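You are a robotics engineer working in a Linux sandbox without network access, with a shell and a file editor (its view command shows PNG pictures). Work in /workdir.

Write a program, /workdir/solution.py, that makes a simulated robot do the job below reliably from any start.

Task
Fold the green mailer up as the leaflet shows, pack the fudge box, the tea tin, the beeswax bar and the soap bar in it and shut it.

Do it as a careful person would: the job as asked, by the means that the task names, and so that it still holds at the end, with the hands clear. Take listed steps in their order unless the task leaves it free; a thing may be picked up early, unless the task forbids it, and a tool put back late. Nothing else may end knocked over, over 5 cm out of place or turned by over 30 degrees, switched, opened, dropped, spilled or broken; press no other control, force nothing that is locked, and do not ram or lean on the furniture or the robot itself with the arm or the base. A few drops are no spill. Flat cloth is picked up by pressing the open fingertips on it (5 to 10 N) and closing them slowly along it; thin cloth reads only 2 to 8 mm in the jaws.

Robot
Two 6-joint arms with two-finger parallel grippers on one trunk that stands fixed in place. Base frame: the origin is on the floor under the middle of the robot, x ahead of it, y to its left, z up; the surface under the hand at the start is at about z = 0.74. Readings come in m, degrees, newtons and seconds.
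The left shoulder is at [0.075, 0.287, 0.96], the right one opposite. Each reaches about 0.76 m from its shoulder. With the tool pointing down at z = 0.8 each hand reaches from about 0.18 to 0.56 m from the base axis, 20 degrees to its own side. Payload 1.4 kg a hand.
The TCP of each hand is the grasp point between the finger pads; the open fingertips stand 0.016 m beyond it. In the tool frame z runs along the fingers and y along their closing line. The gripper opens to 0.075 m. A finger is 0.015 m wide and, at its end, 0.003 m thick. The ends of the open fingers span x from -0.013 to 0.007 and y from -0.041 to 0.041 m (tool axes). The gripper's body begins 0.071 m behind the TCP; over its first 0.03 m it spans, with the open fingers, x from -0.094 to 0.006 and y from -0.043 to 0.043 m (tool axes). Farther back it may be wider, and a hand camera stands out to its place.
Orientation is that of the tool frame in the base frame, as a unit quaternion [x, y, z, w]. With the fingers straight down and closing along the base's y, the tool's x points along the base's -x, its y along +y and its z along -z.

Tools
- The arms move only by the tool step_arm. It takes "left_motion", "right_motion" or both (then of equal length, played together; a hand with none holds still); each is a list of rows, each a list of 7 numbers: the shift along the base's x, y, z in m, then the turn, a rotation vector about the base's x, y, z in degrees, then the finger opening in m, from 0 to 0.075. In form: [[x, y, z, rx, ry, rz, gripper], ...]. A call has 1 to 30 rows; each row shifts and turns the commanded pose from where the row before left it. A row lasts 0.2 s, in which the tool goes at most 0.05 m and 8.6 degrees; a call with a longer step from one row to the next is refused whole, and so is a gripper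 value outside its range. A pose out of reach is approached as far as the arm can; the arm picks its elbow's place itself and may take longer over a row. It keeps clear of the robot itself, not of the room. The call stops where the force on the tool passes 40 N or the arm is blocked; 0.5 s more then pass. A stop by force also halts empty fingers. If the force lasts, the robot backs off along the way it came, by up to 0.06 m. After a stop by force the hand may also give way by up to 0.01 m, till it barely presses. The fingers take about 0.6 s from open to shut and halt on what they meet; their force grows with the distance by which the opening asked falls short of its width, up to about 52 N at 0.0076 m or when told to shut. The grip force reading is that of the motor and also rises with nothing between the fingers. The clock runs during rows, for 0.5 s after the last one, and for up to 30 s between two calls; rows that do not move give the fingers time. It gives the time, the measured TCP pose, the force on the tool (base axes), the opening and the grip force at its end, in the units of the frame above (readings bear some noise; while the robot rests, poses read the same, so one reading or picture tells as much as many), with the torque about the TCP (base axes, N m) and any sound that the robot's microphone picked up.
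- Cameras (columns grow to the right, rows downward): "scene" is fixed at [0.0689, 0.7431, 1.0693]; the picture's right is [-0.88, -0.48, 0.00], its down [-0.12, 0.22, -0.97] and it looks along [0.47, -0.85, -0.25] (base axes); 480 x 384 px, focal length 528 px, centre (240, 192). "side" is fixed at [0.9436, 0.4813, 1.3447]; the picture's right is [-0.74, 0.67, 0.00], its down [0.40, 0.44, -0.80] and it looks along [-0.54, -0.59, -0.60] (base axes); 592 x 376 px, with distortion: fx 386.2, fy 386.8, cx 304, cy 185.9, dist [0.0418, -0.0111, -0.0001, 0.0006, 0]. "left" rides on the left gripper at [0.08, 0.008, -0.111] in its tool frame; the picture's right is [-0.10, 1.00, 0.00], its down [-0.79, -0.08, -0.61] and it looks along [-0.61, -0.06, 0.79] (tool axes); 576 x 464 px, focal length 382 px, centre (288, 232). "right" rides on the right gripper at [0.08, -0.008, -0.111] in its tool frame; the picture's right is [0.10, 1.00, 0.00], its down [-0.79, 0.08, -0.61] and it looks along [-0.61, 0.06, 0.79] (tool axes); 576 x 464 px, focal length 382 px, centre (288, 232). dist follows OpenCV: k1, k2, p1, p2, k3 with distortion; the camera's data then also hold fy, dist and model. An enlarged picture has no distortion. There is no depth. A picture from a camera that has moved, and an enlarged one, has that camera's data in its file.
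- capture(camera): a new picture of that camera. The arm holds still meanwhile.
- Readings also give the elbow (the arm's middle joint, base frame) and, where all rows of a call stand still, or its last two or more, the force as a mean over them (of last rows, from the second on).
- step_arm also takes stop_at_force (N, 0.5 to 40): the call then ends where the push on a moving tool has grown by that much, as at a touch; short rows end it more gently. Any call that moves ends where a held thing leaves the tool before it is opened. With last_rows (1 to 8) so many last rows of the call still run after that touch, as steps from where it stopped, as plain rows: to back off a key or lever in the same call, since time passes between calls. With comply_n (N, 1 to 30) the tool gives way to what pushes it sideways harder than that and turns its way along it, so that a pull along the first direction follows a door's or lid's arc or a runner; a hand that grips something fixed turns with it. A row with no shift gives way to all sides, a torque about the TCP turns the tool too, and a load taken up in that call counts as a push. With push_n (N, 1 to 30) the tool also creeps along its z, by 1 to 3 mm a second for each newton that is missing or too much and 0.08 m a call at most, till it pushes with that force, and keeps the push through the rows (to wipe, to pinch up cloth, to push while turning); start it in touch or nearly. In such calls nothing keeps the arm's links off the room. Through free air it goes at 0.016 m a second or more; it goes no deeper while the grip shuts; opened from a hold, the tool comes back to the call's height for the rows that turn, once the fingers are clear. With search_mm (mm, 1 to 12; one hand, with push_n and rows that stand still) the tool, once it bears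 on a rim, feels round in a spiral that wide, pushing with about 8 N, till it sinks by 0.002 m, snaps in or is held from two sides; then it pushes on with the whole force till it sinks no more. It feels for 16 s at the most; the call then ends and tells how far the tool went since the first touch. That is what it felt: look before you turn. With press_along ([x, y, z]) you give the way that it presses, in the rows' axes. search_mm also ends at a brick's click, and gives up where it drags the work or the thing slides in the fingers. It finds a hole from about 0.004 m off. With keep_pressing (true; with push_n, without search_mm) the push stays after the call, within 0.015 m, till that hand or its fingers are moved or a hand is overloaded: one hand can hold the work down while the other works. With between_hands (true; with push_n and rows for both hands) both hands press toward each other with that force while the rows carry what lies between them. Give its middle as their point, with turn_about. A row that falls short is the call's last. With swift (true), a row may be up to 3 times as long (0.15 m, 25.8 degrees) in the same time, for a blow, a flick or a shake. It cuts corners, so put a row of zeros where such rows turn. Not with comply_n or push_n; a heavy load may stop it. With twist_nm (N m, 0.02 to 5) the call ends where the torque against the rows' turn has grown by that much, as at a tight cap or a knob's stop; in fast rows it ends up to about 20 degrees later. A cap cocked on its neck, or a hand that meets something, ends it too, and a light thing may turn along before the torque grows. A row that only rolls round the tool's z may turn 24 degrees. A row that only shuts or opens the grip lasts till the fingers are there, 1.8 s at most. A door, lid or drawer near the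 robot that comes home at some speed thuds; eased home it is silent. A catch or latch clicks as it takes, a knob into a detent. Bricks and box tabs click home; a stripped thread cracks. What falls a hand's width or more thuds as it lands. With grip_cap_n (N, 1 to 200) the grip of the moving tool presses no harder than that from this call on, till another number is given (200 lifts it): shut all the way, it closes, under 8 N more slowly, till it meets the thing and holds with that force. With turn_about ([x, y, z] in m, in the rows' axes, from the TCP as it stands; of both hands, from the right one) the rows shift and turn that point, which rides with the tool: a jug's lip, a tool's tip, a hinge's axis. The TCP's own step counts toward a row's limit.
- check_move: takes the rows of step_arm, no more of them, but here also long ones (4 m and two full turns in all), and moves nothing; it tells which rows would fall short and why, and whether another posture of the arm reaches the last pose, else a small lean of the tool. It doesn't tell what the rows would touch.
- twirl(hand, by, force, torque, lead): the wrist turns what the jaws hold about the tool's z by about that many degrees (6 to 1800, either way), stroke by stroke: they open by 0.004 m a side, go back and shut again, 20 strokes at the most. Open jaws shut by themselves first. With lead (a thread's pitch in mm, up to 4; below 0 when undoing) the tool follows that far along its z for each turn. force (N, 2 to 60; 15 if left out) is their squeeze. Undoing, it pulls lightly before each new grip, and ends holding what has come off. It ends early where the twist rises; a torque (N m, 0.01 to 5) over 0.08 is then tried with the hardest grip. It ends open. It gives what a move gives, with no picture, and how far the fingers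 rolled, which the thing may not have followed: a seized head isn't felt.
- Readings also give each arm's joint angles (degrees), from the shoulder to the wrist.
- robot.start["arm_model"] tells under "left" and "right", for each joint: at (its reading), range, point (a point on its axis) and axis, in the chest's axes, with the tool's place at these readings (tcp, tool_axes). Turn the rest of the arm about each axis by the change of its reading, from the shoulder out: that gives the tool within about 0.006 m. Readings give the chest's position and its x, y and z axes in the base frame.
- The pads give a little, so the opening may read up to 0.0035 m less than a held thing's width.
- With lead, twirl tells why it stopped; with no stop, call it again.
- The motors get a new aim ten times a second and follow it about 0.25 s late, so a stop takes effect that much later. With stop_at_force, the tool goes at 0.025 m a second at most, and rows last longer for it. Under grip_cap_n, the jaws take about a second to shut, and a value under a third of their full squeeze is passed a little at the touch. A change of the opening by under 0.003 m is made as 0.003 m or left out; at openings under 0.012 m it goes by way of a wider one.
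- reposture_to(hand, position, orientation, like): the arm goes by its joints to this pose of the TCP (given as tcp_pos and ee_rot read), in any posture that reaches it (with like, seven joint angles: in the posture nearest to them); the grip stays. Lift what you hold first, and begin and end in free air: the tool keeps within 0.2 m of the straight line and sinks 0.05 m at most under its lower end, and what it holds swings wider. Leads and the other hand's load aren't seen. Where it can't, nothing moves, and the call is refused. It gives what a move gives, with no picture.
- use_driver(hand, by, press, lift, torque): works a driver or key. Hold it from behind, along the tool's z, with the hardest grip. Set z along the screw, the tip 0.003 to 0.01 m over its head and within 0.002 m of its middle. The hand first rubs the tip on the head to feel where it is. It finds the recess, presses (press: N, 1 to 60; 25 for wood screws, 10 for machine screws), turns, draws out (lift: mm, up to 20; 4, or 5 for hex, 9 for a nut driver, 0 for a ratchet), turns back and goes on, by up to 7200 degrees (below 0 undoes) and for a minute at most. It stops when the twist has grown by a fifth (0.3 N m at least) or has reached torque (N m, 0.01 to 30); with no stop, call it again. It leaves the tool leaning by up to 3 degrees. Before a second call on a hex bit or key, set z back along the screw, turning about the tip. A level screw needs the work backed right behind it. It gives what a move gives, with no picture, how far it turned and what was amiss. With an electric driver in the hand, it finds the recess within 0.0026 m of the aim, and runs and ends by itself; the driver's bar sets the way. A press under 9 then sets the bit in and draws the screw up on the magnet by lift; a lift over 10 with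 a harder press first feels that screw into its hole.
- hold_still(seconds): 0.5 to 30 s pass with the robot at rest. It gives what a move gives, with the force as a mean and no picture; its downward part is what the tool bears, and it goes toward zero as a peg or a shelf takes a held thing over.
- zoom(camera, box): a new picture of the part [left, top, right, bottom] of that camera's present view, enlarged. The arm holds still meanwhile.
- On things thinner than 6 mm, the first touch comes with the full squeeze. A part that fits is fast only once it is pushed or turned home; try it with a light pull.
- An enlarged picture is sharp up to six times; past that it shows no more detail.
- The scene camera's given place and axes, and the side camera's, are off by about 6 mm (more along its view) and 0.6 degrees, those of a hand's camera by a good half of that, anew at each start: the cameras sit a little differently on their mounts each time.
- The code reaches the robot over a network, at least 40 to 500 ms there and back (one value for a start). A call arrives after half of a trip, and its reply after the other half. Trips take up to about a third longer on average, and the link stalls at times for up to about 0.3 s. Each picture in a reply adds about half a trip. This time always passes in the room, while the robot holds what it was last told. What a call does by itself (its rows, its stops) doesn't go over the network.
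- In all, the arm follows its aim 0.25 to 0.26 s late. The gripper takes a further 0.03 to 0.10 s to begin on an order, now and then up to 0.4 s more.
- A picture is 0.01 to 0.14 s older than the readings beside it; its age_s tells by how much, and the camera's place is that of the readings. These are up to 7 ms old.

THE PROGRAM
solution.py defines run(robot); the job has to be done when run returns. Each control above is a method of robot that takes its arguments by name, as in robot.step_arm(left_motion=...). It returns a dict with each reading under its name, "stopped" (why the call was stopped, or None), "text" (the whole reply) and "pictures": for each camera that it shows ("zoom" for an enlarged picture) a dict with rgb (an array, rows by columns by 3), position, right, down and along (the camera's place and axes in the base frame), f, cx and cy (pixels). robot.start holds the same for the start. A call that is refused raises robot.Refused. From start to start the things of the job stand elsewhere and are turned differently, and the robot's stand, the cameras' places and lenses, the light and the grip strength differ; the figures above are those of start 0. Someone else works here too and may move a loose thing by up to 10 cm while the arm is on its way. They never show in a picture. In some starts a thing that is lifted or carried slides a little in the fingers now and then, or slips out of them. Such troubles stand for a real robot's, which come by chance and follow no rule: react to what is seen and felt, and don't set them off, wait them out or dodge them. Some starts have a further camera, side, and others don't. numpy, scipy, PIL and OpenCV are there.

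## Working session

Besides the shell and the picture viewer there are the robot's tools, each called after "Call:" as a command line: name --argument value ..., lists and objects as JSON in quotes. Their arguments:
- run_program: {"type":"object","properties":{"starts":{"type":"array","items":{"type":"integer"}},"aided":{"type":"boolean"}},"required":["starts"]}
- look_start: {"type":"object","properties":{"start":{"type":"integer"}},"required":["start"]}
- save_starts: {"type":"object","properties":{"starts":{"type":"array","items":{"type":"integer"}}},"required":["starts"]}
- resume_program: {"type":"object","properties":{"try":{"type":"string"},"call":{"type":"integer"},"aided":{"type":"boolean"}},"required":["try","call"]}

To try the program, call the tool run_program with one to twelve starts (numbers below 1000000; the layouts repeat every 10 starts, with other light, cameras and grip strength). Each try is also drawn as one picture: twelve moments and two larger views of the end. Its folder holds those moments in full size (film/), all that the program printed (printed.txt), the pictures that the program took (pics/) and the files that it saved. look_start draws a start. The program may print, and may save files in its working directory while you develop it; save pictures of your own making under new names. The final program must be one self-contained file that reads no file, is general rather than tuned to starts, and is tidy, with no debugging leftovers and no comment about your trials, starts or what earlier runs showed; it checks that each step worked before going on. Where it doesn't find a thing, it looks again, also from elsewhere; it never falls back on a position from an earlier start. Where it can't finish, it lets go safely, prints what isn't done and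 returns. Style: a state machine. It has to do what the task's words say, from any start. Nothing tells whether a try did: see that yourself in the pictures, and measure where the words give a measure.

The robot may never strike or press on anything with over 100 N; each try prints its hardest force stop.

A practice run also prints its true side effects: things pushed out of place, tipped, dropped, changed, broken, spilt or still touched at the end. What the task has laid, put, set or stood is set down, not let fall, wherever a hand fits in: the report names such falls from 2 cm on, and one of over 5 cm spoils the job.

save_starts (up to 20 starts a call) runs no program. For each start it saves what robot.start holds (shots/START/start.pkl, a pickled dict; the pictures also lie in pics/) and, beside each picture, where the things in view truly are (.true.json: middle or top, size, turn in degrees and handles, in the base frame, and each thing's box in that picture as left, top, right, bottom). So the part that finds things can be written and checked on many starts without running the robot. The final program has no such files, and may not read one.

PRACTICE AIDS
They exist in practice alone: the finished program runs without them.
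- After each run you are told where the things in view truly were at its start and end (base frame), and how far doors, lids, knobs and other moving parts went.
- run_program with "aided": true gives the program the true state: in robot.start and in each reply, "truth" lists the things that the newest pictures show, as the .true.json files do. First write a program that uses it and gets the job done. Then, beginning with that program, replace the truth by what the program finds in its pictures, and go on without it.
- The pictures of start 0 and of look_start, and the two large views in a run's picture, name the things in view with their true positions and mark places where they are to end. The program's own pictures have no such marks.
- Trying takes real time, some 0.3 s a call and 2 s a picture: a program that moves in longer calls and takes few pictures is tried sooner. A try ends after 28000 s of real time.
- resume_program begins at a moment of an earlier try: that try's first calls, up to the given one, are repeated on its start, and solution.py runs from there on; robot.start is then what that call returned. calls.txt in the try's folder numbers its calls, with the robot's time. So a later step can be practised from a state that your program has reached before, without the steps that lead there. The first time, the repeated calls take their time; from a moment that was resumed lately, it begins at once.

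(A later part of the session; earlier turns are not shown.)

```bash
cd /workdir; for s in 64 65 66 69; do ls -l --time-style=full-iso runs/103_start$s/c_0.pkl runs/103_start$s/film.png | awk '{print $7, $9}'; done; nproc; ./lv 103_start69 567 640 260; echo; ./lv 103_start66 640 810 260
```

```text
09:39:17.498915829 runs/103_start64/c_0.pkl
00:00:00.000000000 runs/103_start64/film.png
09:39:17.514685608 runs/103_start65/c_0.pkl
00:00:00.000000000 runs/103_start65/film.png
09:39:17.503927769 runs/103_start66/c_0.pkl
00:00:00.000000000 runs/103_start66/film.png
09:39:17.815974780 runs/103_start69/c_0.pkl
00:00:00.000000000 runs/103_start69/film.png
2
 [567] .put r [59.3 -6.8 101. ] m[2 2 1] r0 g52.6 F2/0 | 373 5 741 -90.0 Rtop=87 Rinner=92 Router=90 RfE=90 RbE=90 front=91 back=90
 put soap [371 -64] -1 e[4 -7] 0 t0
== pack @567
 [568] .stand_back travel lr | 373 5 741 -90.0 Rtop=87 Ltop=89 RfE=90 Router=90 LfE=90 Louter=90 Rinner=92 Linner=91
 see 377 -2 -91 t0 err [4 -7] -1 sh 0.47 front=92 back=89 LfE=90 LbE=91 Louter=93(90) Ltop=83(89) Linner=90 RfE=88 RbE=89 Router=93(90) Rtop=86 Rinner=90
 put inside bees [-2 43] 0 ([0 44 10]); tea [-1 -11] 90 ([0 -12 11]); soap [60 -6] 90 ([62 -6 11]);
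 [571] .hover travel l | 373 5 741 -90.0 Rtop=87 RfE=90 Router=90 Rinner=92 RbE=90 Ltop=89
 [572] .hover l [-427.4 -39.3 53.1] m[0 -1 0] r0 g74.8 F2/0 | 373 5 741 -90.0 Rtop=87 RfE=90 Router=90 Rinner=92 RbE=90 Louter=90 LfE=90 Ltop=89
 loc fudg [368 434] 24 e[10 -2] -1 c0.77 d[2 -2]
 [574] .pick l [-431.6 -25. 28.3] m[0 -1 0] r0 g74.8 F3/0 | 373 5 741 -90.0 Rtop=87 RfE=90 Router=90 Rinner=92 RbE=90 Louter=90 LfE=90
 [575] .pick l [-435.2 -16.2 8.6] m[1 -1 0] r0 g74.8 F3/0 | 373 5 741 -90.0 Rtop=87 RfE=90 Router=90 Rinner=92 RbE=90 Louter=90 LfE=90
 [576] .pick l [-435.1 -15.7 8.2] m[1 -1 -1] r0 g51.0 F2/7 | 373 5 741 -90.0 Rtop=87 RfE=90 Router=90 Rinner=92 RbE=90 Louter=90 LfE=90
 [577] .pick l [-434.1 -17.2 38.1] m[2 -2 -1] r1 g51.0 F2/8 | 373 5 741 -90.0 Rtop=87 RfE=90 Router=90 Rinner=92 RbE=90 Louter=90 LfE=90
 [578] .pack travel l | 373 5 741 -90.0 Ltop=89 LfE=90 Louter=90 Linner=91 LbE=90 front=91 back=90
 [579] .pack l [-58.6 -9.5 94.8] m[0 -2 -1] r0 g51.0 F7/8 | 373 5 741 -90.0 Ltop=89 Linner=91 Louter=90 LfE=90 front=91 LbE=90 back=90
 [580] .put l [-59. -8.9 38.7] m[-1 -1 -2] r0 g51.0 F2/7 | 373 5 741 -90.0 Linner=91 Ltop=89 LfE=90 Louter=90 LbE=90 front=91 back=90 Rinner=92
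 [583] .put l [-57.5 -5.5 21.2] m[1 3 5] r1 g51.0 P[0 0 -4] F6/7 | 373 5 741 -90.0 Linner=91 Louter=90 LfE=90 Ltop=89 LbE=90 front=91 back=90 Rinner=92
 [584] .put l [-58.2 -5. 21.3] m[0 3 5] r1 g58.9 F4/0 | 373 5 741 -90.0 Linner=91 Louter=90 LfE=90 Ltop=89 LbE=90 front=91 back=90 Rinner=92
 [585] .put l [-56.1 -9.9 102. ] m[0 5 2] r1 g58.9 F3/0 | 373 5 741 -90.0 Ltop=89 Linner=91 LfE=90 Louter=90 front=91 LbE=90 back=90
 put fudg [370 58] -1 e[3 -4] 1 t13
== pack @585
 [587] .stand_back travel lr | 373 5 741 -90.0 Ltop=89 Rtop=87 LfE=90 Louter=90 RfE=90 Router=90 Linner=91 Rinner=92
 see 377 0 -91 t0 err [4 -5] -1 sh 0.51 front=92 back=88 LfE=90 LbE=90 Louter=93(90) Ltop=83(89) Linner=91 RfE=88 RbE=89 Router=91 Rtop=87 Rinner=90
 put inside bees [1 43] 0 ([0 44 10]); tea [7 -11] 90 ([5 -11 11]); soap [63 -5] 90 ([62 -6 11]); fudg [-57 -5] 90 ([-57 -6 20]);
== start_tuck @589
 [591] .pinch travel lr | 373 5 741 -90.0 Rtop=87 Ltop=89 RbE=90 LbE=90 Router=90 Rinner=92
 [592] .pinch l [-115.2 65.3 239.1] m[-2 1 -3] r0 g40.0 F4/0 ; r [116. 65.9 241.3] m[3 1 0] r0 g39.8 F2/0 | 373 5 741 -90.0 Ltop=89 Rtop=87 LbE=90 RbE=90 Louter=90 Linner=91
 [594] .pinch l [-63.8 66.2 233.9] m[-2 1 4] r1 g40.0 F5/0 ; r [63.1 65.9 230.2] m[1 1 0] r0 g39.8 F4/0 | 373 5 741 -90.0 Rtop=87 Ltop=89 RbE=90 LbE=90 Rinner=92 Router=90
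 [595] .pinch l [-63.3 65.2 232.9] m[-1 0 3] r1 g2.1 F3/58 ; r [63.1 66.5 229.9] m[1 2 0] r1 g2.0 F2/58 | 373 5 741 -91.0 tuck=2 Rtop=87 Ltop=89 RbE=90 LbE=90 Rinner=92 Router=90
 [596] .start_tuck l [-63.4 66.1 233.4] m[-1 -3 5] r0 g2.0 P[2 2 -9] F10/58 ; r [62.6 67.5 230.8] m[1 -2 2] r0 g2.0 P[-1 1 -8] F10/57 | 373 5 742 -91.0 tuck=17 lid=-2 Rtop=87 Ltop=89 RbE=90 LbE=90 Rinner=92 Router=90
 [597] .start_tuck l [-62.8 53. 225. ] m[-1 0 6] r1 g2.0 P[3 3 -11] F10/57 ; r [61.7 53.8 223.7] m[0 0 5] r1 g2.0 P[-1 1 -10] F10/58 | 373 5 743 -91.0 t1 tuck=49 Rtop=87 Ltop=89 RbE=90 LbE=90 Rinner=92 Linner=91
 [598] .start_tuck l [-62.9 47.9 213.8] m[-1 2 5] r1 g2.0 P[1 2 -11] F12/58 ; r [62.6 49.7 213.7] m[1 3 5] r2 g2.1 P[1 -1 -10] F11/58 | 373 5 742 -91.0 t1 tuck=71 lid=-3 Rtop=87 Ltop=89 RbE=90 LbE=90 Rinner=92 Linner=91
 [599] .start_tuck l [-63.2 44.8 203.6] m[-1 1 4] r1 g2.1 P[0 2 -11] F13/58 ; r [63.2 46.3 204.3] m[1 3 5] r1 g2.1 P[1 0 -11] F11/58 | 373 5 742 -91.0 tuck=87 lid=-5 Ltop=89 Rtop=87 RbE=90 LbE=90 Linner=91 Rinner=92
 [600] .start_tuck l [-62.2 44.4 198.4] m[0 1 6] r3 g2.7 P[1 2 -13] F11/58 ; r [62.7 46.8 200.3] m[1 3 8] r3 g2.7 P[1 0 -13] F11/58 | 373 5 742 -91.0 tuck=95 lid=-5 Ltop=89 Rtop=87 RbE=90 LbE=90 Linner=91 Rinner=92
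 [601] .start_tuck l [-63. 45.9 218.2] m[-1 -1 1] r1 g2.0 P[2 2 -2] F2/59 ; r [62.6 46.8 217.8] m[1 -1 0] r1 g2.0 P[-1 0 -1] F1/59 | 373 5 742 -91.0 tuck=54 lid=-2 Rtop=87 Ltop=89 RbE=90 LbE=90 Rinner=92 Linner=91
 [602] .drop_ears l [-62.8 48.7 222.3] m[-1 1 5] r1 g30.0 F3/0 ; r [62. 46.6 218.8] m[0 -1 1] r1 g30.0 F3/0 | 373 5 741 -91.0 tuck=50 Rtop=87 Ltop=89 RbE=90 Rinner=92 Router=90 LbE=90
 [603] .drop_ears l [-102.3 26.1 280.5] m[1 0 4] r1 g30.0 F5/0 ; r [100.7 24.1 279.4] m[-2 -1 3] r1 g30.0 F4/0 | 373 5 741 -91.0 tuck=50 Rtop=87 Ltop=89 Rinner=92 Router=90 RbE=90 Linner=91
 [605] .stand_back travel lr | 373 5 741 -91.0 Rtop=87 Ltop=89 LfE=90 Router=90 RfE=90 Louter=90 Rinner=92 Linner=91
 see 378 0 -92 t0 err [5 -5] -1 sh 0.56 front=89 back=88 LfE=90 LbE=89 Louter=93(90) Ltop=81(89) Linner=94(91) RfE=88 RbE=89 Router=90 Rtop=84(87) Rinner=90
== start_tuck @608
 [609] .pinch travel lr | 373 5 741 -91.0 tuck=50 Rtop=87 Ltop=89 LbE=90 RbE=90 Router=90 Louter=90
 [610] .pinch l [-114.8 73.9 241.3] m[-1 2 0] r1 g39.6 F4/0 ; r [114.9 74.3 241.2] m[2 1 0] r0 g39.6 F2/0 | 373 5 741 -91.0 tuck=50 Rtop=87 Ltop=89 LbE=90 RbE=90 Louter=90 Router=90
 [611] .pinch l [-64.8 71.2 231.6] m[-3 -1 1] r0 g39.6 F1/0 ; r [62.5 70.7 231.8] m[1 -1 2] r0 g39.6 F2/0 | 373 5 741 -91.0 tuck=50 Ltop=89 Rtop=87 LbE=90 RbE=90 Linner=91 Rinner=92
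 [612] .pinch l [-64.3 71.1 231.9] m[-2 -1 2] r0 g0.0 F1/44 ; r [62. 71.5 230.7] m[0 -1 0] r0 g0.0 F1/45 | 373 5 741 -91.0 tuck=50 Rtop=87 Ltop=89 RbE=90 LbE=90 Rinner=92 back=89
!! start tuck: the left hand has not got the card
== start_tuck @612
 [613] .back_off l [-64.3 71.1 232. ] m[-2 -1 2] r0 g0.0 F2/45 ; r [61.9 71.4 230.6] m[0 -1 0] r0 g0.0 F2/44 | 373 5 741 -91.0 tuck=50 Rtop=87 Ltop=89 RbE=90 LbE=90 Rinner=92 back=89
 [614] .back_off l [-64. 73. 232.1] m[-2 1 2] r1 g30.0 F4/0 ; r [61.9 71.4 230.4] m[0 -1 0] r0 g30.0 F2/0 | 373 5 741 -91.0 tuck=50 Rtop=87 Ltop=89 RbE=90 LbE=90 Rinner=92 back=89
 [615] .back_off l [-102.5 73.7 261.9] m[0 1 3] r1 g30.0 F6/0 | 373 5 741 -91.0 tuck=50 Rtop=87 RbE=90 Ltop=89 Rinner=92 back=89 Router=90
 [616] .back_off l [-102.5 73.7 262. ] m[0 1 3] r1 g30.0 F5/0 | 373 5 741 -91.0 tuck=50 Rtop=87 RbE=90 Ltop=89 Rinner=92 back=89 Router=90
 [617] .back_off r [101. 71.7 258.1] m[-2 -1 -1] r0 g30.0 F3/0 | 373 5 741 -91.0 tuck=50 Rtop=87 Ltop=89 RbE=90 LbE=90 Rinner=92 Router=90
 [618] .back_off r [101.4 71.6 258.2] m[-2 -1 -1] r0 g30.0 F2/0 | 373 5 741 -91.0 tuck=50 Rtop=87 Ltop=89 RbE=90 LbE=90 Rinner=92 Router=90
 [619] .stand_back travel lr | 373 5 741 -91.0 Rtop=87 Ltop=89 Router=90 RfE=90 Rinner=92 LfE=90 Louter=90 Linner=91
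 see 378 0 -92 t0 err [5 -5] -1 sh 0.54 front=89 back=88 tuck=-23 LfE=90 LbE=88 Louter=93(90) Ltop=80(89) Linner=98(91) RfE=88 RbE=89 Router=90 Rtop=82(87) Rinner=90
 [625] .pinch travel lr | 373 5 741 -91.0 tuck=50 Rtop=87 Ltop=89 RbE=90 LbE=90 Router=90 Rinner=92
 [626] .pinch l [-112.9 72.9 244.4] m[0 1 3] r1 g39.6 F1/0 ; r [115.3 73.7 241.8] m[2 0 0] r1 g39.9 F3/0 | 373 5 741 -91.0 tuck=50 Rtop=87 Ltop=89 RbE=90 LbE=90 Router=90 Rinner=92
 [628] .pinch l [-63.4 72.3 229.6] m[-1 0 -1] r0 g39.6 F5/0 ; r [63.4 72.8 231.9] m[1 1 2] r1 g39.9 F3/0 | 373 5 741 -91.0 tuck=50 Ltop=89 Rtop=87 LbE=90 RbE=90 Linner=91 back=89
 [629] .pinch l [-63.3 72.2 229.6] m[-1 0 -1] r0 g0.0 F2/45 ; r [63.3 72.7 231.8] m[1 0 2] r1 g0.0 F1/45 | 373 5 741 -91.0 tuck=50 Ltop=89 Rtop=87 LbE=90 RbE=90 Linner=91 back=89
!! start tuck: the left hand has not got the card
STOPPED at start_tuck

 [640] .put l [-57.5 -5.7 39.3] m[1 -1 -1] r1 g50.9 F1/7 | 380 0 741 -90.0 Linner=90 Ltop=89 Louter=90 LfE=90 LbE=90 front=89 back=89 Rinner=91
 [645] .put l [-58.7 -6.3 15.7] m[0 -2 -1] r0 g50.9 P[0 0 -1] F3/7 | 380 0 741 -90.0 Linner=90 LfE=90 Louter=90 Ltop=89 LbE=90 front=89 back=89 Rinner=91
 [646] .put l [-59. -6.3 15.7] m[-1 -2 -1] r0 g58.9 F2/0 | 380 0 741 -90.0 Linner=90 LfE=90 Louter=90 Ltop=89 LbE=90 front=89 back=89 Rinner=91
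 [647] .put l [-57.7 -11.5 101.9] m[-2 0 2] r0 g58.9 F3/0 | 380 0 741 -90.0 Ltop=89 Linner=90 LfE=90 Louter=90 front=89 LbE=90 back=89
 put fudg [367 61] 0 e[0 2] 0 t0
== pack @647
 [648] .stand_back travel lr | 380 0 741 -90.0 Ltop=89 Rtop=89 LfE=90 Louter=90 RfE=90 Linner=90 Router=90 Rinner=91
 see 374 1 -90 t0 err [-6 1] -0 sh 0.49 front=87 back=88 LfE=89 LbE=87 Louter=91 Ltop=86(89) Linner=97(90) RfE=88 RbE=88 Router=93(90) Rtop=84(89) Rinner=96(91)
 put inside bees [4 44] 0 ([4 45 10]); tea [5 -9] 90 ([6 -11 11]); soap [61 2] 90 ([63 2 11]); fudg [-60 -12] 90 ([-59 -13 11]);
== start_tuck @650
 [651] .pinch travel lr | 380 0 741 -90.0 Rtop=89 Ltop=89 RbE=90 LbE=90 Router=90 Rinner=91
 [652] .pinch l [-115.2 70.8 243.5] m[-2 3 2] r1 g39.9 F2/0 ; r [113.3 68.6 239.9] m[0 0 -2] r0 g39.5 F2/0 | 380 0 741 -90.0 Rtop=89 Ltop=89 RbE=90 LbE=90 Router=90 Rinner=91
 [654] .pinch l [-63.7 67.7 231.7] m[-2 -1 1] r0 g39.9 F3/0 ; r [61.4 67.1 228.2] m[-1 -1 -2] r0 g39.5 F2/0 | 380 0 741 -90.0 Rtop=89 Ltop=89 RbE=90 LbE=90 Rinner=91 Router=90
 [655] .pinch l [-63.4 68.7 230.7] m[-1 0 1] r0 g2.1 F4/60 ; r [61.7 67.6 228.2] m[0 -1 -2] r0 g2.1 F1/60 | 381 0 741 -90.0 Rtop=89 Ltop=89 RbE=90 LbE=90 Rinner=91 Router=90
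 [656] .start_tuck l [-63.8 62.4 231.6] m[-2 -9 3] r2 g2.1 P[3 3 -9] F11/60 ; r [61.2 62. 228.9] m[-1 -9 0] r2 g2.1 P[-2 2 -8] F9/60 | 381 0 742 -90.0 tuck=14 Rtop=89 Ltop=89 RbE=90 LbE=90 Rinner=91 Router=90
 [657] .start_tuck l [-62.1 50.7 225.4] m[0 -4 6] r1 g2.1 P[6 7 -12] F11/60 ; r [60.5 52.8 222.1] m[-1 -2 3] r0 g2.1 P[-1 1 -10] F10/60 | 381 0 742 -90.0 tuck=48 lid=-2 Rtop=89 Ltop=89 RbE=90 LbE=90 Rinner=91 Router=90
 [658] .start_tuck l [-59.7 46. 216.4] m[2 -2 7] r2 g2.1 P[2 4 -12] F13/60 ; r [60.6 49. 212.6] m[-1 2 4] r1 g2.1 P[2 -1 -10] F11/60 | 381 0 742 -90.0 tuck=71 lid=-4 Rtop=89 Ltop=89 RbE=90 LbE=90 Rinner=91 Linner=90
 [659] .start_tuck l [-58.9 42.9 205.1] m[3 -2 5] r2 g2.3 P[0 3 -12] F11/60 ; r [61.1 45.7 204.4] m[-1 1 4] r1 g2.1 P[0 0 -12] F13/60 | 381 0 742 -90.0 tuck=86 lid=-4 Rtop=89 Ltop=89 RbE=90 LbE=90 Rinner=91 Linner=90
 [660] JUMP green mailer 29 0
 [660] stopped in row 5 (left hand): the arm was blocked (reset) [-0.5, 1.6, 2.7] [0.8, 1.5, 2.9]
!! start tuck: the arm stopped short: stopped in row 5 (left hand): the a
== start_tuck @660
 [661] .back_off l [-59.8 42.3 203.6] m[1 -1 2] r0 g2.5 F3/60 ; r [61.7 45.8 197.8] m[-1 -1 0] r0 g2.3 F3/60 | 409 6 744 -90.0 t1 tuck=79 lid=6 Rtop=89 Ltop=89 Rinner=91 Linner=90 Router=90 Louter=90
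 [662] .back_off l [-60.5 41.3 194.9] m[1 -2 -7] r1 g30.6 F4/1 ; r [61.9 45.5 195.2] m[-1 -1 -3] r2 g30.2 F3/0 | 409 5 741 -90.0 tuck=68 lid=6 Rtop=89 Ltop=89 Rinner=91 Linner=90 Router=90 Louter=90
 [663] .back_off l [-101.3 9.4 191.3] m[1 -6 -17] r4 g30.4 F6/0 | 409 5 741 -90.0 tuck=65 lid=7 Ltop=89 Rtop=89 LfE=90 Linner=90 Louter=90 Rinner=91
 [664] stopped in row 2 (left hand): the arm was blocked (reset) [-0.7, 0.3, 1.4] [-0.4, 0.2, 0.9]
 [665] .back_off r [102.5 16.7 202.7] m[-1 -1 1] r0 g30.2 F6/0 | 409 5 741 -90.0 tuck=47 Rtop=89 Ltop=89 Router=90 Rinner=91 RfE=90 RbE=90
 [666] .back_off r [103.1 16.7 234.8] m[0 -1 0] r0 g30.2 F3/0 | 409 5 741 -90.0 tuck=47 Ltop=89 Rtop=89 LfE=90 Linner=90 Louter=90 LbE=90
 [667] .stand_back travel lr | 409 5 741 -90.0 Ltop=89 Rtop=89 LfE=90 RfE=90 Louter=90 Router=90 Linner=90 Rinner=91
 see 405 3 -90 t0 err [-4 -2] -0 sh 0.52 front=88 back=90 tuck=48 LfE=84(90) LbE=82 Louter=91 Ltop=87 Linner=102(90) RfE=89 RbE=88 Router=92 Rtop=85(89) Rinner=96(91)
== start_wings @672
 [674] .stand_back travel lr | 409 5 741 -90.0 Ltop=89 Rtop=89 LfE=90 Louter=90 RfE=90 Linner=90 Router=90 Rinner=91
 [675] .pinch travel l | 409 5 741 -90.0 Ltop=89 LfE=90 Linner=90 Louter=90 front=89 LbE=90 tuck=47 back=91
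 [676] .pinch l [-74.7 -69.8 82.2] m[-1 0 2] r1 g40.1 F2/0 | 409 5 741 -90.0 LfE=90 Ltop=89 Linner=90 Louter=90 front=89 LbE=90 back=91 tuck=47
 [677] .pinch l [-56.6 -67.3 40.5] m[-2 1 1] r0 g40.1 F3/0 | 409 5 741 -90.0 LfE=90 front=89 Linner=90 Ltop=89 Louter=90 LbE=90 back=91 RfE=90
 [678] .pinch l [-56.4 -68.6 40.5] m[-1 -1 1] r0 g2.5 F4/60 | 410 5 742 -90.0 LfE=90 front=89 Linner=90 Ltop=89 Louter=90 LbE=90 back=91 RfE=90
 [679] .square_up l [-57.6 -64.4 40.6] m[-3 3 1] r1 g2.5 F5/60 | 383 2 742 -89.0 LfE=90 front=88 Linner=90 Ltop=89 Louter=90 LbE=90 back=91 RfE=90
 [680] .release l [-57.6 -64.5 40.6] m[-3 3 1] r1 g2.5 F5/60 | 383 2 742 -89.0 LfE=90 front=88 Linner=90 Ltop=89 Louter=90 LbE=90 back=91 RfE=90
 [681] .release l [-56.1 -65.3 40.5] m[-1 3 1] r1 g30.6 F4/0 | 383 2 741 -89.0 LfE=90 front=89 Linner=90 Ltop=89 Louter=90 LbE=90 back=91 RfE=90
 [682] .release l [-72.3 -70.5 107.6] m[2 -1 2] r0 g30.6 F3/0 | 383 2 741 -89.0 Ltop=89 LfE=90 front=89 Linner=90 Louter=90 LbE=90 tuck=47 back=91
 [683] .stand_back travel lr | 383 2 741 -89.0 Ltop=89 Rtop=89 LfE=90 Louter=90 Linner=90 RfE=90 Router=90 Rinner=91
 see 377 4 -89 t0 err [-6 2] -0 sh 0.54 front=88 back=90 tuck=48 LfE=82(90) LbE=81 Louter=90 Ltop=86(89) Linner=104(90) RfE=89 RbE=88 Router=91 Rtop=84(89) Rinner=96(91)
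 [687] .pinch travel lr | 383 2 741 -89.0 Ltop=89 Rtop=89 LbE=90 RbE=90 Louter=90 Router=90 Linner=90 Rinner=91
 [688] .pinch l [-174.7 64.6 142.3] m[-3 -1 1] r1 g40.1 F2/0 ; r [172.2 61.1 139.9] m[0 -1 -1] r0 g40.1 F2/0 | 383 2 741 -89.0 Rtop=89 Ltop=89 RbE=90 LbE=90 Router=90 Louter=90 Rinner=91 Linner=90
 [691] .pinch l [-131. 65.5 124. ] m[-1 0 -1] r0 g40.1 F4/0 ; r [129.2 63.3 124.5] m[-1 -1 0] r0 g40.1 F4/0 | 383 2 741 -89.0 Ltop=89 Rtop=89 LbE=90 RbE=90 Louter=90 Router=90 Linner=90 Rinner=91
 [692] .pinch l [-130.4 64.2 122.6] m[0 -1 -2] r0 g2.1 F4/60 ; r [129.2 62.6 123.9] m[-1 -1 -1] r0 g2.1 F5/60 | 383 2 742 -89.0 Rwing=2 Ltop=89 Rtop=89 LbE=90 RbE=90 Louter=90 Router=90 Linner=90 Rinner=91
 [693] .start_wings l [-126.3 46.9 123.5] m[-1 -1 0] r0 g2.1 P[1 1 -2] F3/60 ; r [125.1 45.4 122.9] m[-1 -3 -1] r0 g2.1 P[0 0 -2] F3/60 | 383 2 742 -88.0 Lwing=29 Rwing=30 Ltop=89 Rtop=89 LbE=90 RbE=90 Louter=90 Router=90 Linner=90 Rinner=91
 [694] .start_wings l [-113.8 34.5 123.4] m[0 -2 0] r1 g2.1 P[2 3 -3] F4/60 ; r [112.4 33.7 122.4] m[-1 -2 -1] r0 g2.1 P[-1 1 -2] F3/60 | 382 2 741 -88.0 Lwing=58 Rwing=61 Ltop=89 Rtop=89 LbE=90 Louter=90 Router=90 Linner=90 Rinner=91 RbE=90
 [695] .start_wings l [-96.6 30.7 122.4] m[-1 -1 -1] r0 g2.1 P[0 1 -2] F2/60 ; r [95.7 30.6 123. ] m[0 -1 0] r0 g2.1 P[0 1 -2] F4/59 | 383 2 741 -88.0 Lwing=91 Rwing=92 Ltop=89 Rtop=89 Linner=90 Louter=90 Rinner=91 LbE=90 Router=90 RbE=90
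< truncated lines 120-122 >
...90 RfE=90 Rinner=91
 [700] .stand_back travel lr | 383 2 741 -88.0 Lwing=46 Rwing=46 Ltop=89 Rtop=89 LfE=90 Louter=90 Linner=90 RfE=90 Router=90 LbE=90
 see 377 1 -89 t0 err [-6 -1] -1 sh 0.55 front=87 back=91 tuck=48 LfE=81(90) LbE=84(90) Louter=91 Ltop=85(89) Linner=104(90) Lwing=44 RfE=89 RbE=86 Router=92 Rtop=86(89) Rinner=96 Rwing=45
== start_wings @702
== finish_wings @702
 [705] .finish_wings travel lr | 383 2 741 -88.0 Lwing=46 Rwing=46 Ltop=89 Rtop=89 LbE=90 RbE=90 Louter=90 Linner=90 Router=90 Rinner=91
 [706] .finish_wings l [-130.9 59.8 136.8] m[0 1 0] r1 g30.0 F5/0 ; r [128.7 56.9 135.7] m[-2 -2 -1] r0 g29.6 F5/0 | 383 2 741 -88.0 Lwing=46 Rwing=46 Rtop=89 Ltop=89 RbE=90 LbE=90 Router=90 Louter=90 Rinner=91 Linner=90
 [707] .finish_wings l [-111.4 49.9 138.9] m[0 1 3] r1 g46.2 P[1 -1 0] F3/0 ; r [109.8 48. 136.6] m[-1 -1 0] r0 g46.7 P[0 -1 0] F4/0 | 383 2 741 -88.0 Rwing=64 Lwing=71 Rtop=89 Ltop=89 RbE=90 LbE=90 lid=3 Router=90 Rinner=91 Louter=90
 [708] .finish_wings l [-97.7 46.8 138.5] m[0 1 2] r1 g49.2 P[1 -1 0] F3/0 ; r [96.1 44.9 136.5] m[-2 -1 0] r0 g50.7 P[-1 0 0] F5/0 | 383 2 741 -88.0 Rwing=81 Lwing=89 Rtop=89 Ltop=89 lid=3 RbE=90 LbE=90 Router=90 Rinner=91 Linner=90
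 [709] .finish_wings l [-83.3 46.5 134.7] m[2 2 -1] r1 g49.2 P[1 0 0] F6/0 ; r [81.5 44.5 136.5] m[-3 0 0] r1 g50.7 P[-1 0 0] F6/0 | 382 2 741 -88.0 Lwing=107 Rwing=100 Rtop=89 Ltop=89 LbE=90 RbE=90 tuck=47 Linner=90 Rinner=91
 [710] .finish_wings l [-72.4 48.5 134. ] m[-1 4 -2] r1 g42.4 P[1 0 0] F6/0 ; r [71.7 47.4 136.5] m[0 2 0] r1 g42.2 P[-2 1 0] F5/0 | 382 2 741 -88.0 Lwing=125 Rwing=117 Ltop=89 Rtop=89 tuck=47 LbE=90 RbE=90 Linner=90 Rinner=91
 [711] .finish_wings l [-63.6 52.9 134.2] m[-3 4 -2] r1 g31.9 P[2 1 0] F5/1 ; r [62.2 50.9 135.5] m[2 2 -1] r1 g32.5 P[-1 0 0] F3/1 | 381 2 741 -88.0 Lwing=143 Rwing=136 Rtop=89 Ltop=89 tuck=47 RbE=90 LbE=90 Rinner=91 Linner=90
 [712] .finish_wings l [-58.7 55.8 133.9] m[-3 2 -2] r0 g19.6 F5/1 ; r [57.6 53.7 135.3] m[2 0 -1] r1 g20.7 F5/0 | 380 3 741 -88.0 Rwing=155 Lwing=160 tuck=47 Rtop=89 Ltop=89 RbE=90 LbE=90 Rinner=91 Linner=90
 [713] .finish_wings l [-108.1 45.1 133.1] m[2 -3 -3] r0 g52.4 F5/0 ; r [109.7 47.1 132.8] m[0 -1 -3] r0 g51.9 F5/0 | 381 7 741 -88.0 Lwing=87 Rwing=81 Ltop=89 Rtop=89 LbE=90 RbE=90 Louter=90 Linner=90 Router=90
 [714] .finish_wings l [-151.8 47.3 133.4] m[2 -2 -3] r0 g46.4 F3/0 ; r [153.8 50.3 135.6] m[0 1 -1] r0 g45.8 F4/0 | 381 7 741 -88.0 Lwing=84 Rwing=81 Ltop=89 Rtop=89 LbE=90 Louter=90 Linner=90 RbE=90 Router=90 Rinner=91
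 [717] .stand_back travel lr | 381 7 741 -88.0 Lwing=84 Rwing=81 Ltop=89 Rtop=89 Louter=90 LfE=90 Linner=90 LbE=90 tuck=47 RfE=90
 see 374 7 -88 t0 err [-7 0] -0 sh 0.57 front=88 back=91 tuck=48 LfE=83(90) LbE=82(90) Louter=92 Ltop=84(89) Linner=105(90) Lwing=82 RfE=89 RbE=86 Router=92 Rtop=86 Rinner=96 Rwing=80
== finish_wings @719
== shut_lid @719
 [720] .pinch travel l | 381 7 741 -88.0 Lwing=84 Ltop=89 LfE=90 Linner=90 Louter=90 LbE=90 tuck=47 front=89 back=90
 [721] .pinch l [-106.6 -10.2 140.2] m[0 -2 -2] r1 g40.1 F3/0 | 381 7 741 -88.0 Lwing=84 Ltop=89 LfE=90 Linner=90 Louter=90 LbE=90 tuck=47 front=89 back=90
 [723] .pinch l [-98.4 34.7 129.4] m[3 1 5] r1 g40.1 F4/0 | 381 7 741 -88.0 Lwing=84 Ltop=89 Linner=90 Louter=90 LbE=90 LfE=90 tuck=47 back=90 front=89
 [724] .pinch l [-100.8 36.5 130.1] m[1 3 5] r1 g2.1 F4/60 | 380 4 742 -88.0 Lwing=83 Ltop=89 Linner=90 Louter=90 LbE=90 LfE=90 tuck=47 back=90 front=89
 [725] .squeeze_tuck travel r | 380 4 742 -88.0 Lwing=83 tuck=47 Ltop=89 Linner=90 Louter=90 LbE=90 LfE=90 Rwing=81 back=90
 [726] .squeeze_tuck r [18.2 64.3 221.9] m[-2 -1 0] r0 g21.7 F2/0 | 380 4 742 -88.0 Lwing=83 tuck=47 Ltop=89 Linner=90 Louter=90 LbE=90 LfE=90 Rwing=81 back=90
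 [728] .squeeze_tuck r [20.5 64.1 211.1] m[0 3 0] r1 g31.5 P[0 -1 -1] F6/0 | 375 8 742 -92.0 Lwing=86 tuck=50 Ltop=89 Linner=90 Louter=90 LbE=90 Rwing=81 LfE=90 back=90
 [729] .squeeze_tuck r [23.4 65.8 200.1] m[3 8 -1] r2 g38.6 P[0 -1 -3] F3/0 | 365 15 742 -97.0 Lwing=92 tuck=50 Ltop=89 Linner=90 Louter=90 LbE=90 Rwing=81 LfE=90 back=90
 [730] .squeeze_tuck r [27. 61.6 180.7] m[7 6 -11] r2 g38.6 P[0 -1 -2] F3/0 | 360 19 741 -101.0 Lwing=95 tuck=47 Ltop=89 Rwing=81 Linner=90 Louter=90 LbE=90 LfE=90 back=90
 [731] .squeeze_tuck r [27.9 58. 171.8] m[8 4 -13] r2 g38.6 P[0 0 -1] F6/0 | 358 22 742 -102.0 Lwing=96 tuck=47 Ltop=89 Rwing=81 Linner=90 Louter=90 LbE=90 LfE=90 back=90
 [732] .squeeze_tuck r [24.8 56.9 176. ] m[5 4 -3] r1 g34.6 P[-1 0 0] F6/0 | 358 22 742 -103.0 Lwing=97 tuck=47 Ltop=89 Rwing=81 Linner=90 Louter=90 LbE=90 LfE=90 back=90
 [733] .squeeze_tuck r [21.5 56.2 178.9] m[1 3 3] r1 g31.5 P[0 -1 0] F7/0 | 357 22 742 -103.0 Lwing=97 tuck=47 Ltop=89 Linner=90 Rwing=81 Louter=90 LbE=90 LfE=90 back=90
 [734] .squeeze_tuck l [-99.3 36.2 129.1] m[2 3 4] r1 g18.1 F3/0 | 357 22 741 -103.0 Lwing=88 tuck=47 Ltop=89 Linner=90 LbE=90 Louter=90 Rwing=81 LfE=90 back=90
 [735] .squeeze_tuck l [-109.5 -30.1 155.8] m[1 1 4] r1 g18.1 F4/0 | 357 22 741 -103.0 tuck=47 Lwing=84 Rwing=81 Ltop=89 LfE=90 Linner=90 Louter=90 LbE=90 front=89
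 [737] .squeeze_tuck travel l | 357 22 741 -103.0 tuck=47 Rwing=81 Lwing=84 back=90 Rtop=89 RbE=90 Rinner=91 Router=90 Ltop=89
 [738] .shut_lid r [24.4 42.1 163.1] m[4 6 -9] r2 g31.5 P[0 -1 -1] F5/0 | 357 22 741 -103.0 lid=5 tuck=47 Rwing=81 back=91 Lwing=84 Rtop=89 RbE=90 Rinner=91 Router=90 RfE=90
 [739] JUMP green mailer 28 -8
 [739] .shut_lid r [26.9 1.4 148. ] m[7 3 -5] r2 g31.5 P[-1 -1 -2] F5/0 | 329 26 741 -111.0 lid=10 tuck=47 Rwing=81 back=91 Rtop=89 Lwing=84 RbE=90 Rinner=91 Router=90 RfE=90
 [740] .shut_lid r [21.4 -18.7 132.6] m[1 9 8] r2 g31.4 P[-2 1 -5] F5/0 | 321 27 742 -113.0 lid=27 Rwing=82 tuck=47 back=91 Rtop=89 RbE=90 Rinner=91 Router=90 Lwing=84 RfE=90
 [741] .shut_lid r [20.2 -30.8 118.1] m[0 5 7] r1 g31.4 P[-3 2 -6] F4/0 | 321 27 741 -113.0 lid=40 Rwing=87 Rtop=90 back=91 tuck=47 RbE=90 Rinner=90 Router=90 RfE=90 Lwing=87
 [742] .shut_lid r [19.6 -31.1 107.7] m[0 9 10] r3 g31.4 P[0 -1 -4] F5/0 | 321 27 741 -113.0 lid=49 Rwing=88 Rtop=90 back=91 RbE=90 Rinner=90 Router=90 tuck=47 RfE=90 front=89
 [743] .shut_lid r [17.8 -32.2 102. ] m[-2 11 15] r3 g31.4 P[-1 0 -5] F6/0 | 321 27 741 -113.0 lid=57 Rwing=88 back=91 Rtop=90 RbE=90 Rinner=90 Router=90 tuck=47 RfE=90 front=89
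!! shut lid: a flap has caught on a wall
== shut_lid @743
 [744] .back_off r [20.1 -26.7 107.7] m[2 6 6] r2 g31.5 F1/0 | 321 27 741 -114.0 lid=54 Rwing=88 back=91 Rtop=90 RbE=90 Rinner=90 Router=90 tuck=47 RfE=90 front=89
 [745] .back_off r [19.8 -26.4 108.7] m[2 6 7] r2 g39.5 F2/0 | 320 27 741 -114.0 lid=55 Rwing=88 back=91 Rtop=90 RbE=90 Rinner=90 Router=90 tuck=47 RfE=90 front=89
 [746] .back_off r [48.4 -54.5 135.7] m[-3 5 9] r2 g39.3 F4/0 | 320 27 741 -114.0 Rwing=88 lid=46 Rtop=90 RbE=90 Rinner=90 tuck=47 Router=90 RfE=90 back=91 front=89
 [747] .back_off r [53.4 -59.3 208. ] m[2 0 1] r0 g39.5 F3/0 | 320 27 741 -114.0 tuck=47 Rwing=84 lid=30 Rtop=90 Rinner=90 RbE=90 Router=90 RfE=90 back=91 Lwing=84
 [748] .stand_back travel lr | 320 27 741 -114.0 Lwing=84 Ltop=89 tuck=47 Rwing=84 LfE=90 Louter=90 Linner=90 LbE=90 Rtop=90 lid=30
 see 316 29 -115 t0 err [-4 2] -1 sh 0.57 front=89 back=92 lid=30 tuck=46 LfE=86(90) LbE=82(90) Louter=90 Ltop=87 Linner=102(90) Lwing=85 RfE=83 RbE=86 Router=91 Rtop=88 Rinner=96 Rwing=82
 [754] .squeeze_tuck travel r | 320 27 741 -114.0 tuck=47 lid=30 Rwing=84 Lwing=84 Rtop=90 front=89 Rinner=90 Ltop=89 RfE=90 Router=90
 [755] .squeeze_tuck r [21. -19.3 198. ] m[1 0 0] r1 g20.9 F2/0 | 320 27 741 -114.0 tuck=47 lid=30 Rwing=84 Rtop=90 Lwing=84 front=89 Rinner=90 RfE=90 Router=90 Ltop=89
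 [756] .squeeze_tuck r [21.2 -17.7 186.3] m[1 0 -1] r0 g30.8 P[0 0 -1] F3/0 | 320 27 741 -114.0 tuck=48 lid=33 Rwing=86 Rtop=90 Lwing=86 front=89 Rinner=90 RfE=90 Router=90 back=91
 [757] .squeeze_tuck r [24.2 -22.4 168.8] m[4 -8 -7] r2 g39.0 P[0 1 -2] F5/1 | 321 26 741 -114.0 tuck=51 lid=42 Rwing=87 Rtop=90 front=89 Lwing=87 Rinner=90 RfE=90 Router=90 back=91
 [758] .squeeze_tuck r [25.2 -20.9 158.7] m[5 -9 -8] r3 g39.0 P[0 2 -1] F4/1 | 326 24 741 -112.0 tuck=55 lid=46 Rwing=88 Rtop=90 front=89 Lwing=88 Rinner=90 RfE=90 Router=90 back=91
 [759] .squeeze_tuck r [23.1 -18.5 156.8] m[3 -9 -3] r3 g35.9 P[-1 2 -2] F4/1 | 329 24 741 -112.0 tuck=55 lid=47 Rwing=88 Rtop=90 front=89 Lwing=88 Rinner=90 RfE=90 Router=90 back=91
 [760] .squeeze_tuck r [18.9 -14.3 156.8] m[-1 -8 2] r2 g35.9 P[0 2 -1] F4/1 | 331 25 741 -112.0 tuck=54 lid=46 Rwing=88 Rtop=90 front=89 Lwing=88 Rinner=90 RfE=90 Router=90 back=91
 [761] .squeeze_tuck r [17.1 -14. 156.4] m[-3 -9 4] r2 g33.1 P[0 2 -1] F6/1 | 332 25 741 -112.0 tuck=54 lid=47 Rwing=88 Rtop=90 front=89 Lwing=88 Rinner=90 RfE=90 Router=90 back=91
 [762] .shut_lid r [17.1 -37.5 121.8] m[-3 -8 -1] r2 g33.1 P[2 1 -1] F4/0 | 332 25 741 -112.0 tuck=54 lid=66 front=89 Rwing=88 Rtop=90 RfE=90 Rinner=90 Router=90 Lwing=88 RbE=90
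 [763] .shut_lid r [17.8 -43.9 106.5] m[-2 -7 -3] r2 g33.1 P[1 1 -1] F3/0 | 332 25 741 -112.0 tuck=53 lid=74 front=89 Rwing=89 Rtop=90 RfE=90 Rinner=90 Router=90 Lwing=89 RbE=90
 [764] .shut_lid r [18.8 -48.7 91.7] m[-1 -7 -5] r2 g33.1 P[2 0 -1] F4/0 | 332 25 741 -112.0 tuck=52 front=90 lid=81 Rwing=89 RfE=90 Rtop=90 Rinner=90 Router=90 RbE=90 Lwing=89
 [765] .shut_lid r [19.2 -50.5 81.5] m[-1 -6 -4] r2 g32.9 P[0 2 -1] F5/0 | 332 25 741 -112.0 tuck=52 front=90 lid=86 RfE=90 Rwing=89 Rtop=90 Rinner=90 Router=90 RbE=90 LfE=90
 [766] .shut_lid r [33.8 -51.2 80.6] m[14 -2 -10] r3 g29.1 P[-1 1 -4] F3/0 | 332 25 741 -112.0 tuck=47 front=90 lid=85 RfE=90 Rtop=90 Rwing=89 Rinner=90 Router=90 RbE=90 back=91
 [767] .press_home r [34.3 -48.8 77.1] m[14 -5 -5] r3 g14.1 P[-5 1 -10] F12/0 | 331 25 741 -112.0 tuck=37 front=90 lid=87 RfE=90 Rtop=90 Rwing=89 Rinner=90 Router=90 RbE=90 back=91
 [768] .press_home r [33.5 -50. 75.9] m[13 -6 3] r3 g13.9 P[-10 1 -19] F22/0 | 331 25 741 -112.0 tuck=27 front=90 lid=87 RfE=90 Rtop=90 Rwing=89 Rinner=90 Router=90 RbE=90 back=91
 [769] .press_home r [33. -50.4 71.4] m[13 -6 8] r3 g13.9 P[-13 0 -29] F33/0 | 331 25 741 -112.0 tuck=2 front=89 lid=88 RfE=90 Rtop=90 Rwing=89 Rinner=90 Router=90 RbE=90 back=91
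 [770] right hand out of reach, approached as far as the arm can: row 2 (row 2: the arm would meet the robot's body; short by 0.004 m and 1.0 degrees)
!! shut lid: the arm stopped short: out of reach
== shut_lid @770
 [771] .back_off r [33.6 -50.8 74.8] m[0 -1 3] r1 g14.3 F1/0 | 332 25 741 -112.0 tuck=19 front=90 lid=88 RfE=90 Rtop=90 Rwing=89 Rinner=90 Router=90 RbE=90 back=91
 [772] .back_off r [32.5 -52.2 75.8] m[-1 -2 4] r2 g30.2 F1/0 | 336 24 741 -112.0 tuck=19 front=90 lid=88 RfE=90 Rtop=90 Rwing=89 Rinner=90 Router=90 RbE=90 back=91
 [773] .back_off r [58.7 -45.1 115.7] m[-7 1 6] r2 g30.2 F5/0 | 336 24 741 -112.0 tuck=21 Rwing=88 Rtop=90 lid=68 RfE=90 Rinner=90 front=90 Router=90 RbE=90 back=91
 [774] .back_off r [63.4 -45. 192. ] m[-2 1 2] r1 g30.2 F3/0 | 336 24 741 -112.0 tuck=21 Rwing=88 lid=57 Rtop=90 RfE=90 Rinner=90 Router=90 front=90 RbE=90 Lwing=88
 [775] .stand_back travel lr | 336 24 741 -112.0 Lwing=88 Ltop=89 tuck=21 LfE=90 Louter=90 Linner=90 Rwing=88 Rtop=90 LbE=90 RbE=90
 see 331 24 -113 t0 err [-5 0] -1 sh 0.53 front=89 back=92 lid=57 tuck=21 LfE=84(90) LbE=82(90) Louter=90 Ltop=94(89) Linner=95(90) Lwing=88 RfE=85 RbE=84(90) Router=91 Rtop=90 Rinner=97 Rwing=82(88)
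 [782] .squeeze_tuck travel r | 336 24 741 -112.0 tuck=21 lid=57 Rwing=88 front=90 Rtop=90 RfE=90 Lwing=88 Rinner=90 Router=90 Ltop=89
 [783] .squeeze_tuck r [21.4 -70.4 152.5] m[1 0 -2] r1 g5.9 F1/0 | 336 24 741 -112.0 tuck=21 lid=57 Rwing=88 front=90 Rtop=90 RfE=90 Rinner=90 Router=90 Lwing=88 Ltop=89
 [786] .squeeze_tuck r [18.7 -70.1 146.4] m[-1 -2 1] r1 g19.9 P[0 0 -1] F3/0 | 336 24 741 -112.0 tuck=25 lid=59 front=90 Rwing=88 Rtop=90 RfE=90 Rinner=90 Router=90 Lwing=88 Ltop=89
 [787] .squeeze_tuck r [27.2 -60.4 116.5] m[7 -4 -12] r3 g38.2 P[1 0 -1] F3/0 | 336 24 741 -112.0 tuck=26 lid=74 front=90 Rwing=89 Rtop=90 RfE=90 Rinner=90 Router=90 RbE=90 Lwing=89
 [788] .squeeze_tuck r [26. -53. 112.] m[6 -4 -9] r2 g38.2 P[0 0 -1] F3/0 | 336 24 741 -112.0 tuck=26 lid=76 front=90 Rwing=89 Rtop=90 RfE=90 Rinner=90 Router=90 RbE=90 back=91
 [789] .squeeze_tuck r [22.8 -47.1 110.6] m[3 -3 -6] r1 g38.2 P[1 0 1] F2/0 | 337 24 741 -112.0 tuck=26 lid=77 front=90 Rwing=89 Rtop=90 RfE=90 Rinner=90 Router=90 RbE=90 back=91
 [790] .squeeze_tuck r [20.5 -42.6 109.4] m[0 -3 -4] r1 g34.2 P[2 -1 2] F2/0 | 342 24 741 -112.0 tuck=26 lid=76 front=90 Rwing=89 Rtop=90 RfE=90 Rinner=90 Router=90 RbE=90 back=91
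 [791] .squeeze_tuck r [13.8 -34.8 121.1] m[-6 2 10] r3 g34.0 P[0 0 0] F2/0 | 344 24 741 -113.0 tuck=26 lid=70 front=90 Rwing=88 Rtop=90 RfE=90 Rinner=90 Router=90 Lwing=89 RbE=90
 [792] .shut_lid r [21.6 -39.1 107.3] m[2 -2 -2] r1 g34.0 P[0 0 -2] F3/0 | 344 24 741 -112.0 tuck=26 lid=78 front=90 Rwing=89 Rtop=90 RfE=90 Rinner=90 Router=90 RbE=90 back=91
 [793] .shut_lid r [25. -42.4 91. ] m[5 -1 -6] r2 g34.0 P[-1 0 -2] F2/0 | 344 24 741 -112.0 tuck=26 lid=86 front=90 Rtop=90 Rwing=89 RfE=90 Rinner=90 Router=90 RbE=90 back=91
 [794] .shut_lid r [22.2 -43.2 87.9] m[2 1 3] r1 g33.8 P[-2 2 -5] F6/0 | 344 24 741 -112.0 tuck=26 front=90 lid=87 Rtop=90 RfE=90 Rwing=89 Rinner=90 Router=90 RbE=90 back=91
 [795] .shut_lid r [34.1 -56.5 77.2] m[14 -7 -13] r3 g29.5 P[0 1 -1] F3/0 | 344 24 741 -112.0 tuck=27 front=90 lid=87 RfE=90 Rtop=90 Rwing=89 Rinner=90 Router=90 RbE=90 back=91
 [796] .press_home r [33.9 -52.2 75.7] m[14 -9 -6] r3 g13.5 P[-4 1 -8] F11/0 | 343 24 741 -113.0 tuck=23 front=90 lid=88 RfE=90 Rtop=90 Rwing=89 Rinner=90 Router=90 RbE=90 back=91
 [797] .press_home r [25.9 -50.2 75.3] m[6 -6 2] r1 g13.5 P[-5 1 -13] F17/0 | 348 30 741 -113.0 tuck=15 front=90 lid=88 RfE=90 Rtop=90 Rwing=89 Rinner=90 Router=90 RbE=90 back=91
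 [798] .press_home r [25.5 -51. 71.8] m[5 -6 8] r1 g13.3 P[-9 0 -23] F29/0 | 348 30 741 -113.0 tuck=2 front=89 lid=88 RfE=90 Rtop=90 Rwing=89 Rinner=90 Router=90 RbE=90 back=91
 [799] .press_home r [27. -52. 71.] m[7 -7 7] r2 g13.3 P[-8 1 -30] F34/0 | 348 30 741 -113.0 tuck=2 front=89 lid=88 RfE=90 Rtop=90 Rwing=89 Rinner=90 Router=90 RbE=90 back=91
 [800] .press_home r [17.6 -47.9 75.4] m[-2 -3 4] r2 g13.7 F1/0 | 353 36 741 -113.0 tuck=18 front=90 lid=87 RfE=90 Rtop=90 Rwing=89 Rinner=90 Router=90 RbE=90 back=91
 [801] .press_home r [20.3 -48. 153.4] m[0 -3 2] r1 g13.7 F3/0 | 353 36 741 -113.0 tuck=18 lid=58 Rwing=88 Rtop=90 front=90 RfE=90 Rinner=90 Router=90 RbE=90 Lwing=88
 [803] .stand_back travel lr | 353 36 741 -113.0 Lwing=88 Ltop=89 tuck=18 LfE=90 Louter=90 Linner=90 LbE=90 lid=58 Rwing=88 Rtop=90
 see 349 37 -114 t0 err [-4 1] -1 sh 0.53 front=89 back=92 lid=57 tuck=18 LfE=81(90) LbE=82(90) Louter=90 Ltop=93(89) Linner=96(90) Lwing=88 RfE=83 RbE=85 Router=91 Rtop=91 Rinner=97 Rwing=82(88)
STOPPED at shut_lid
```

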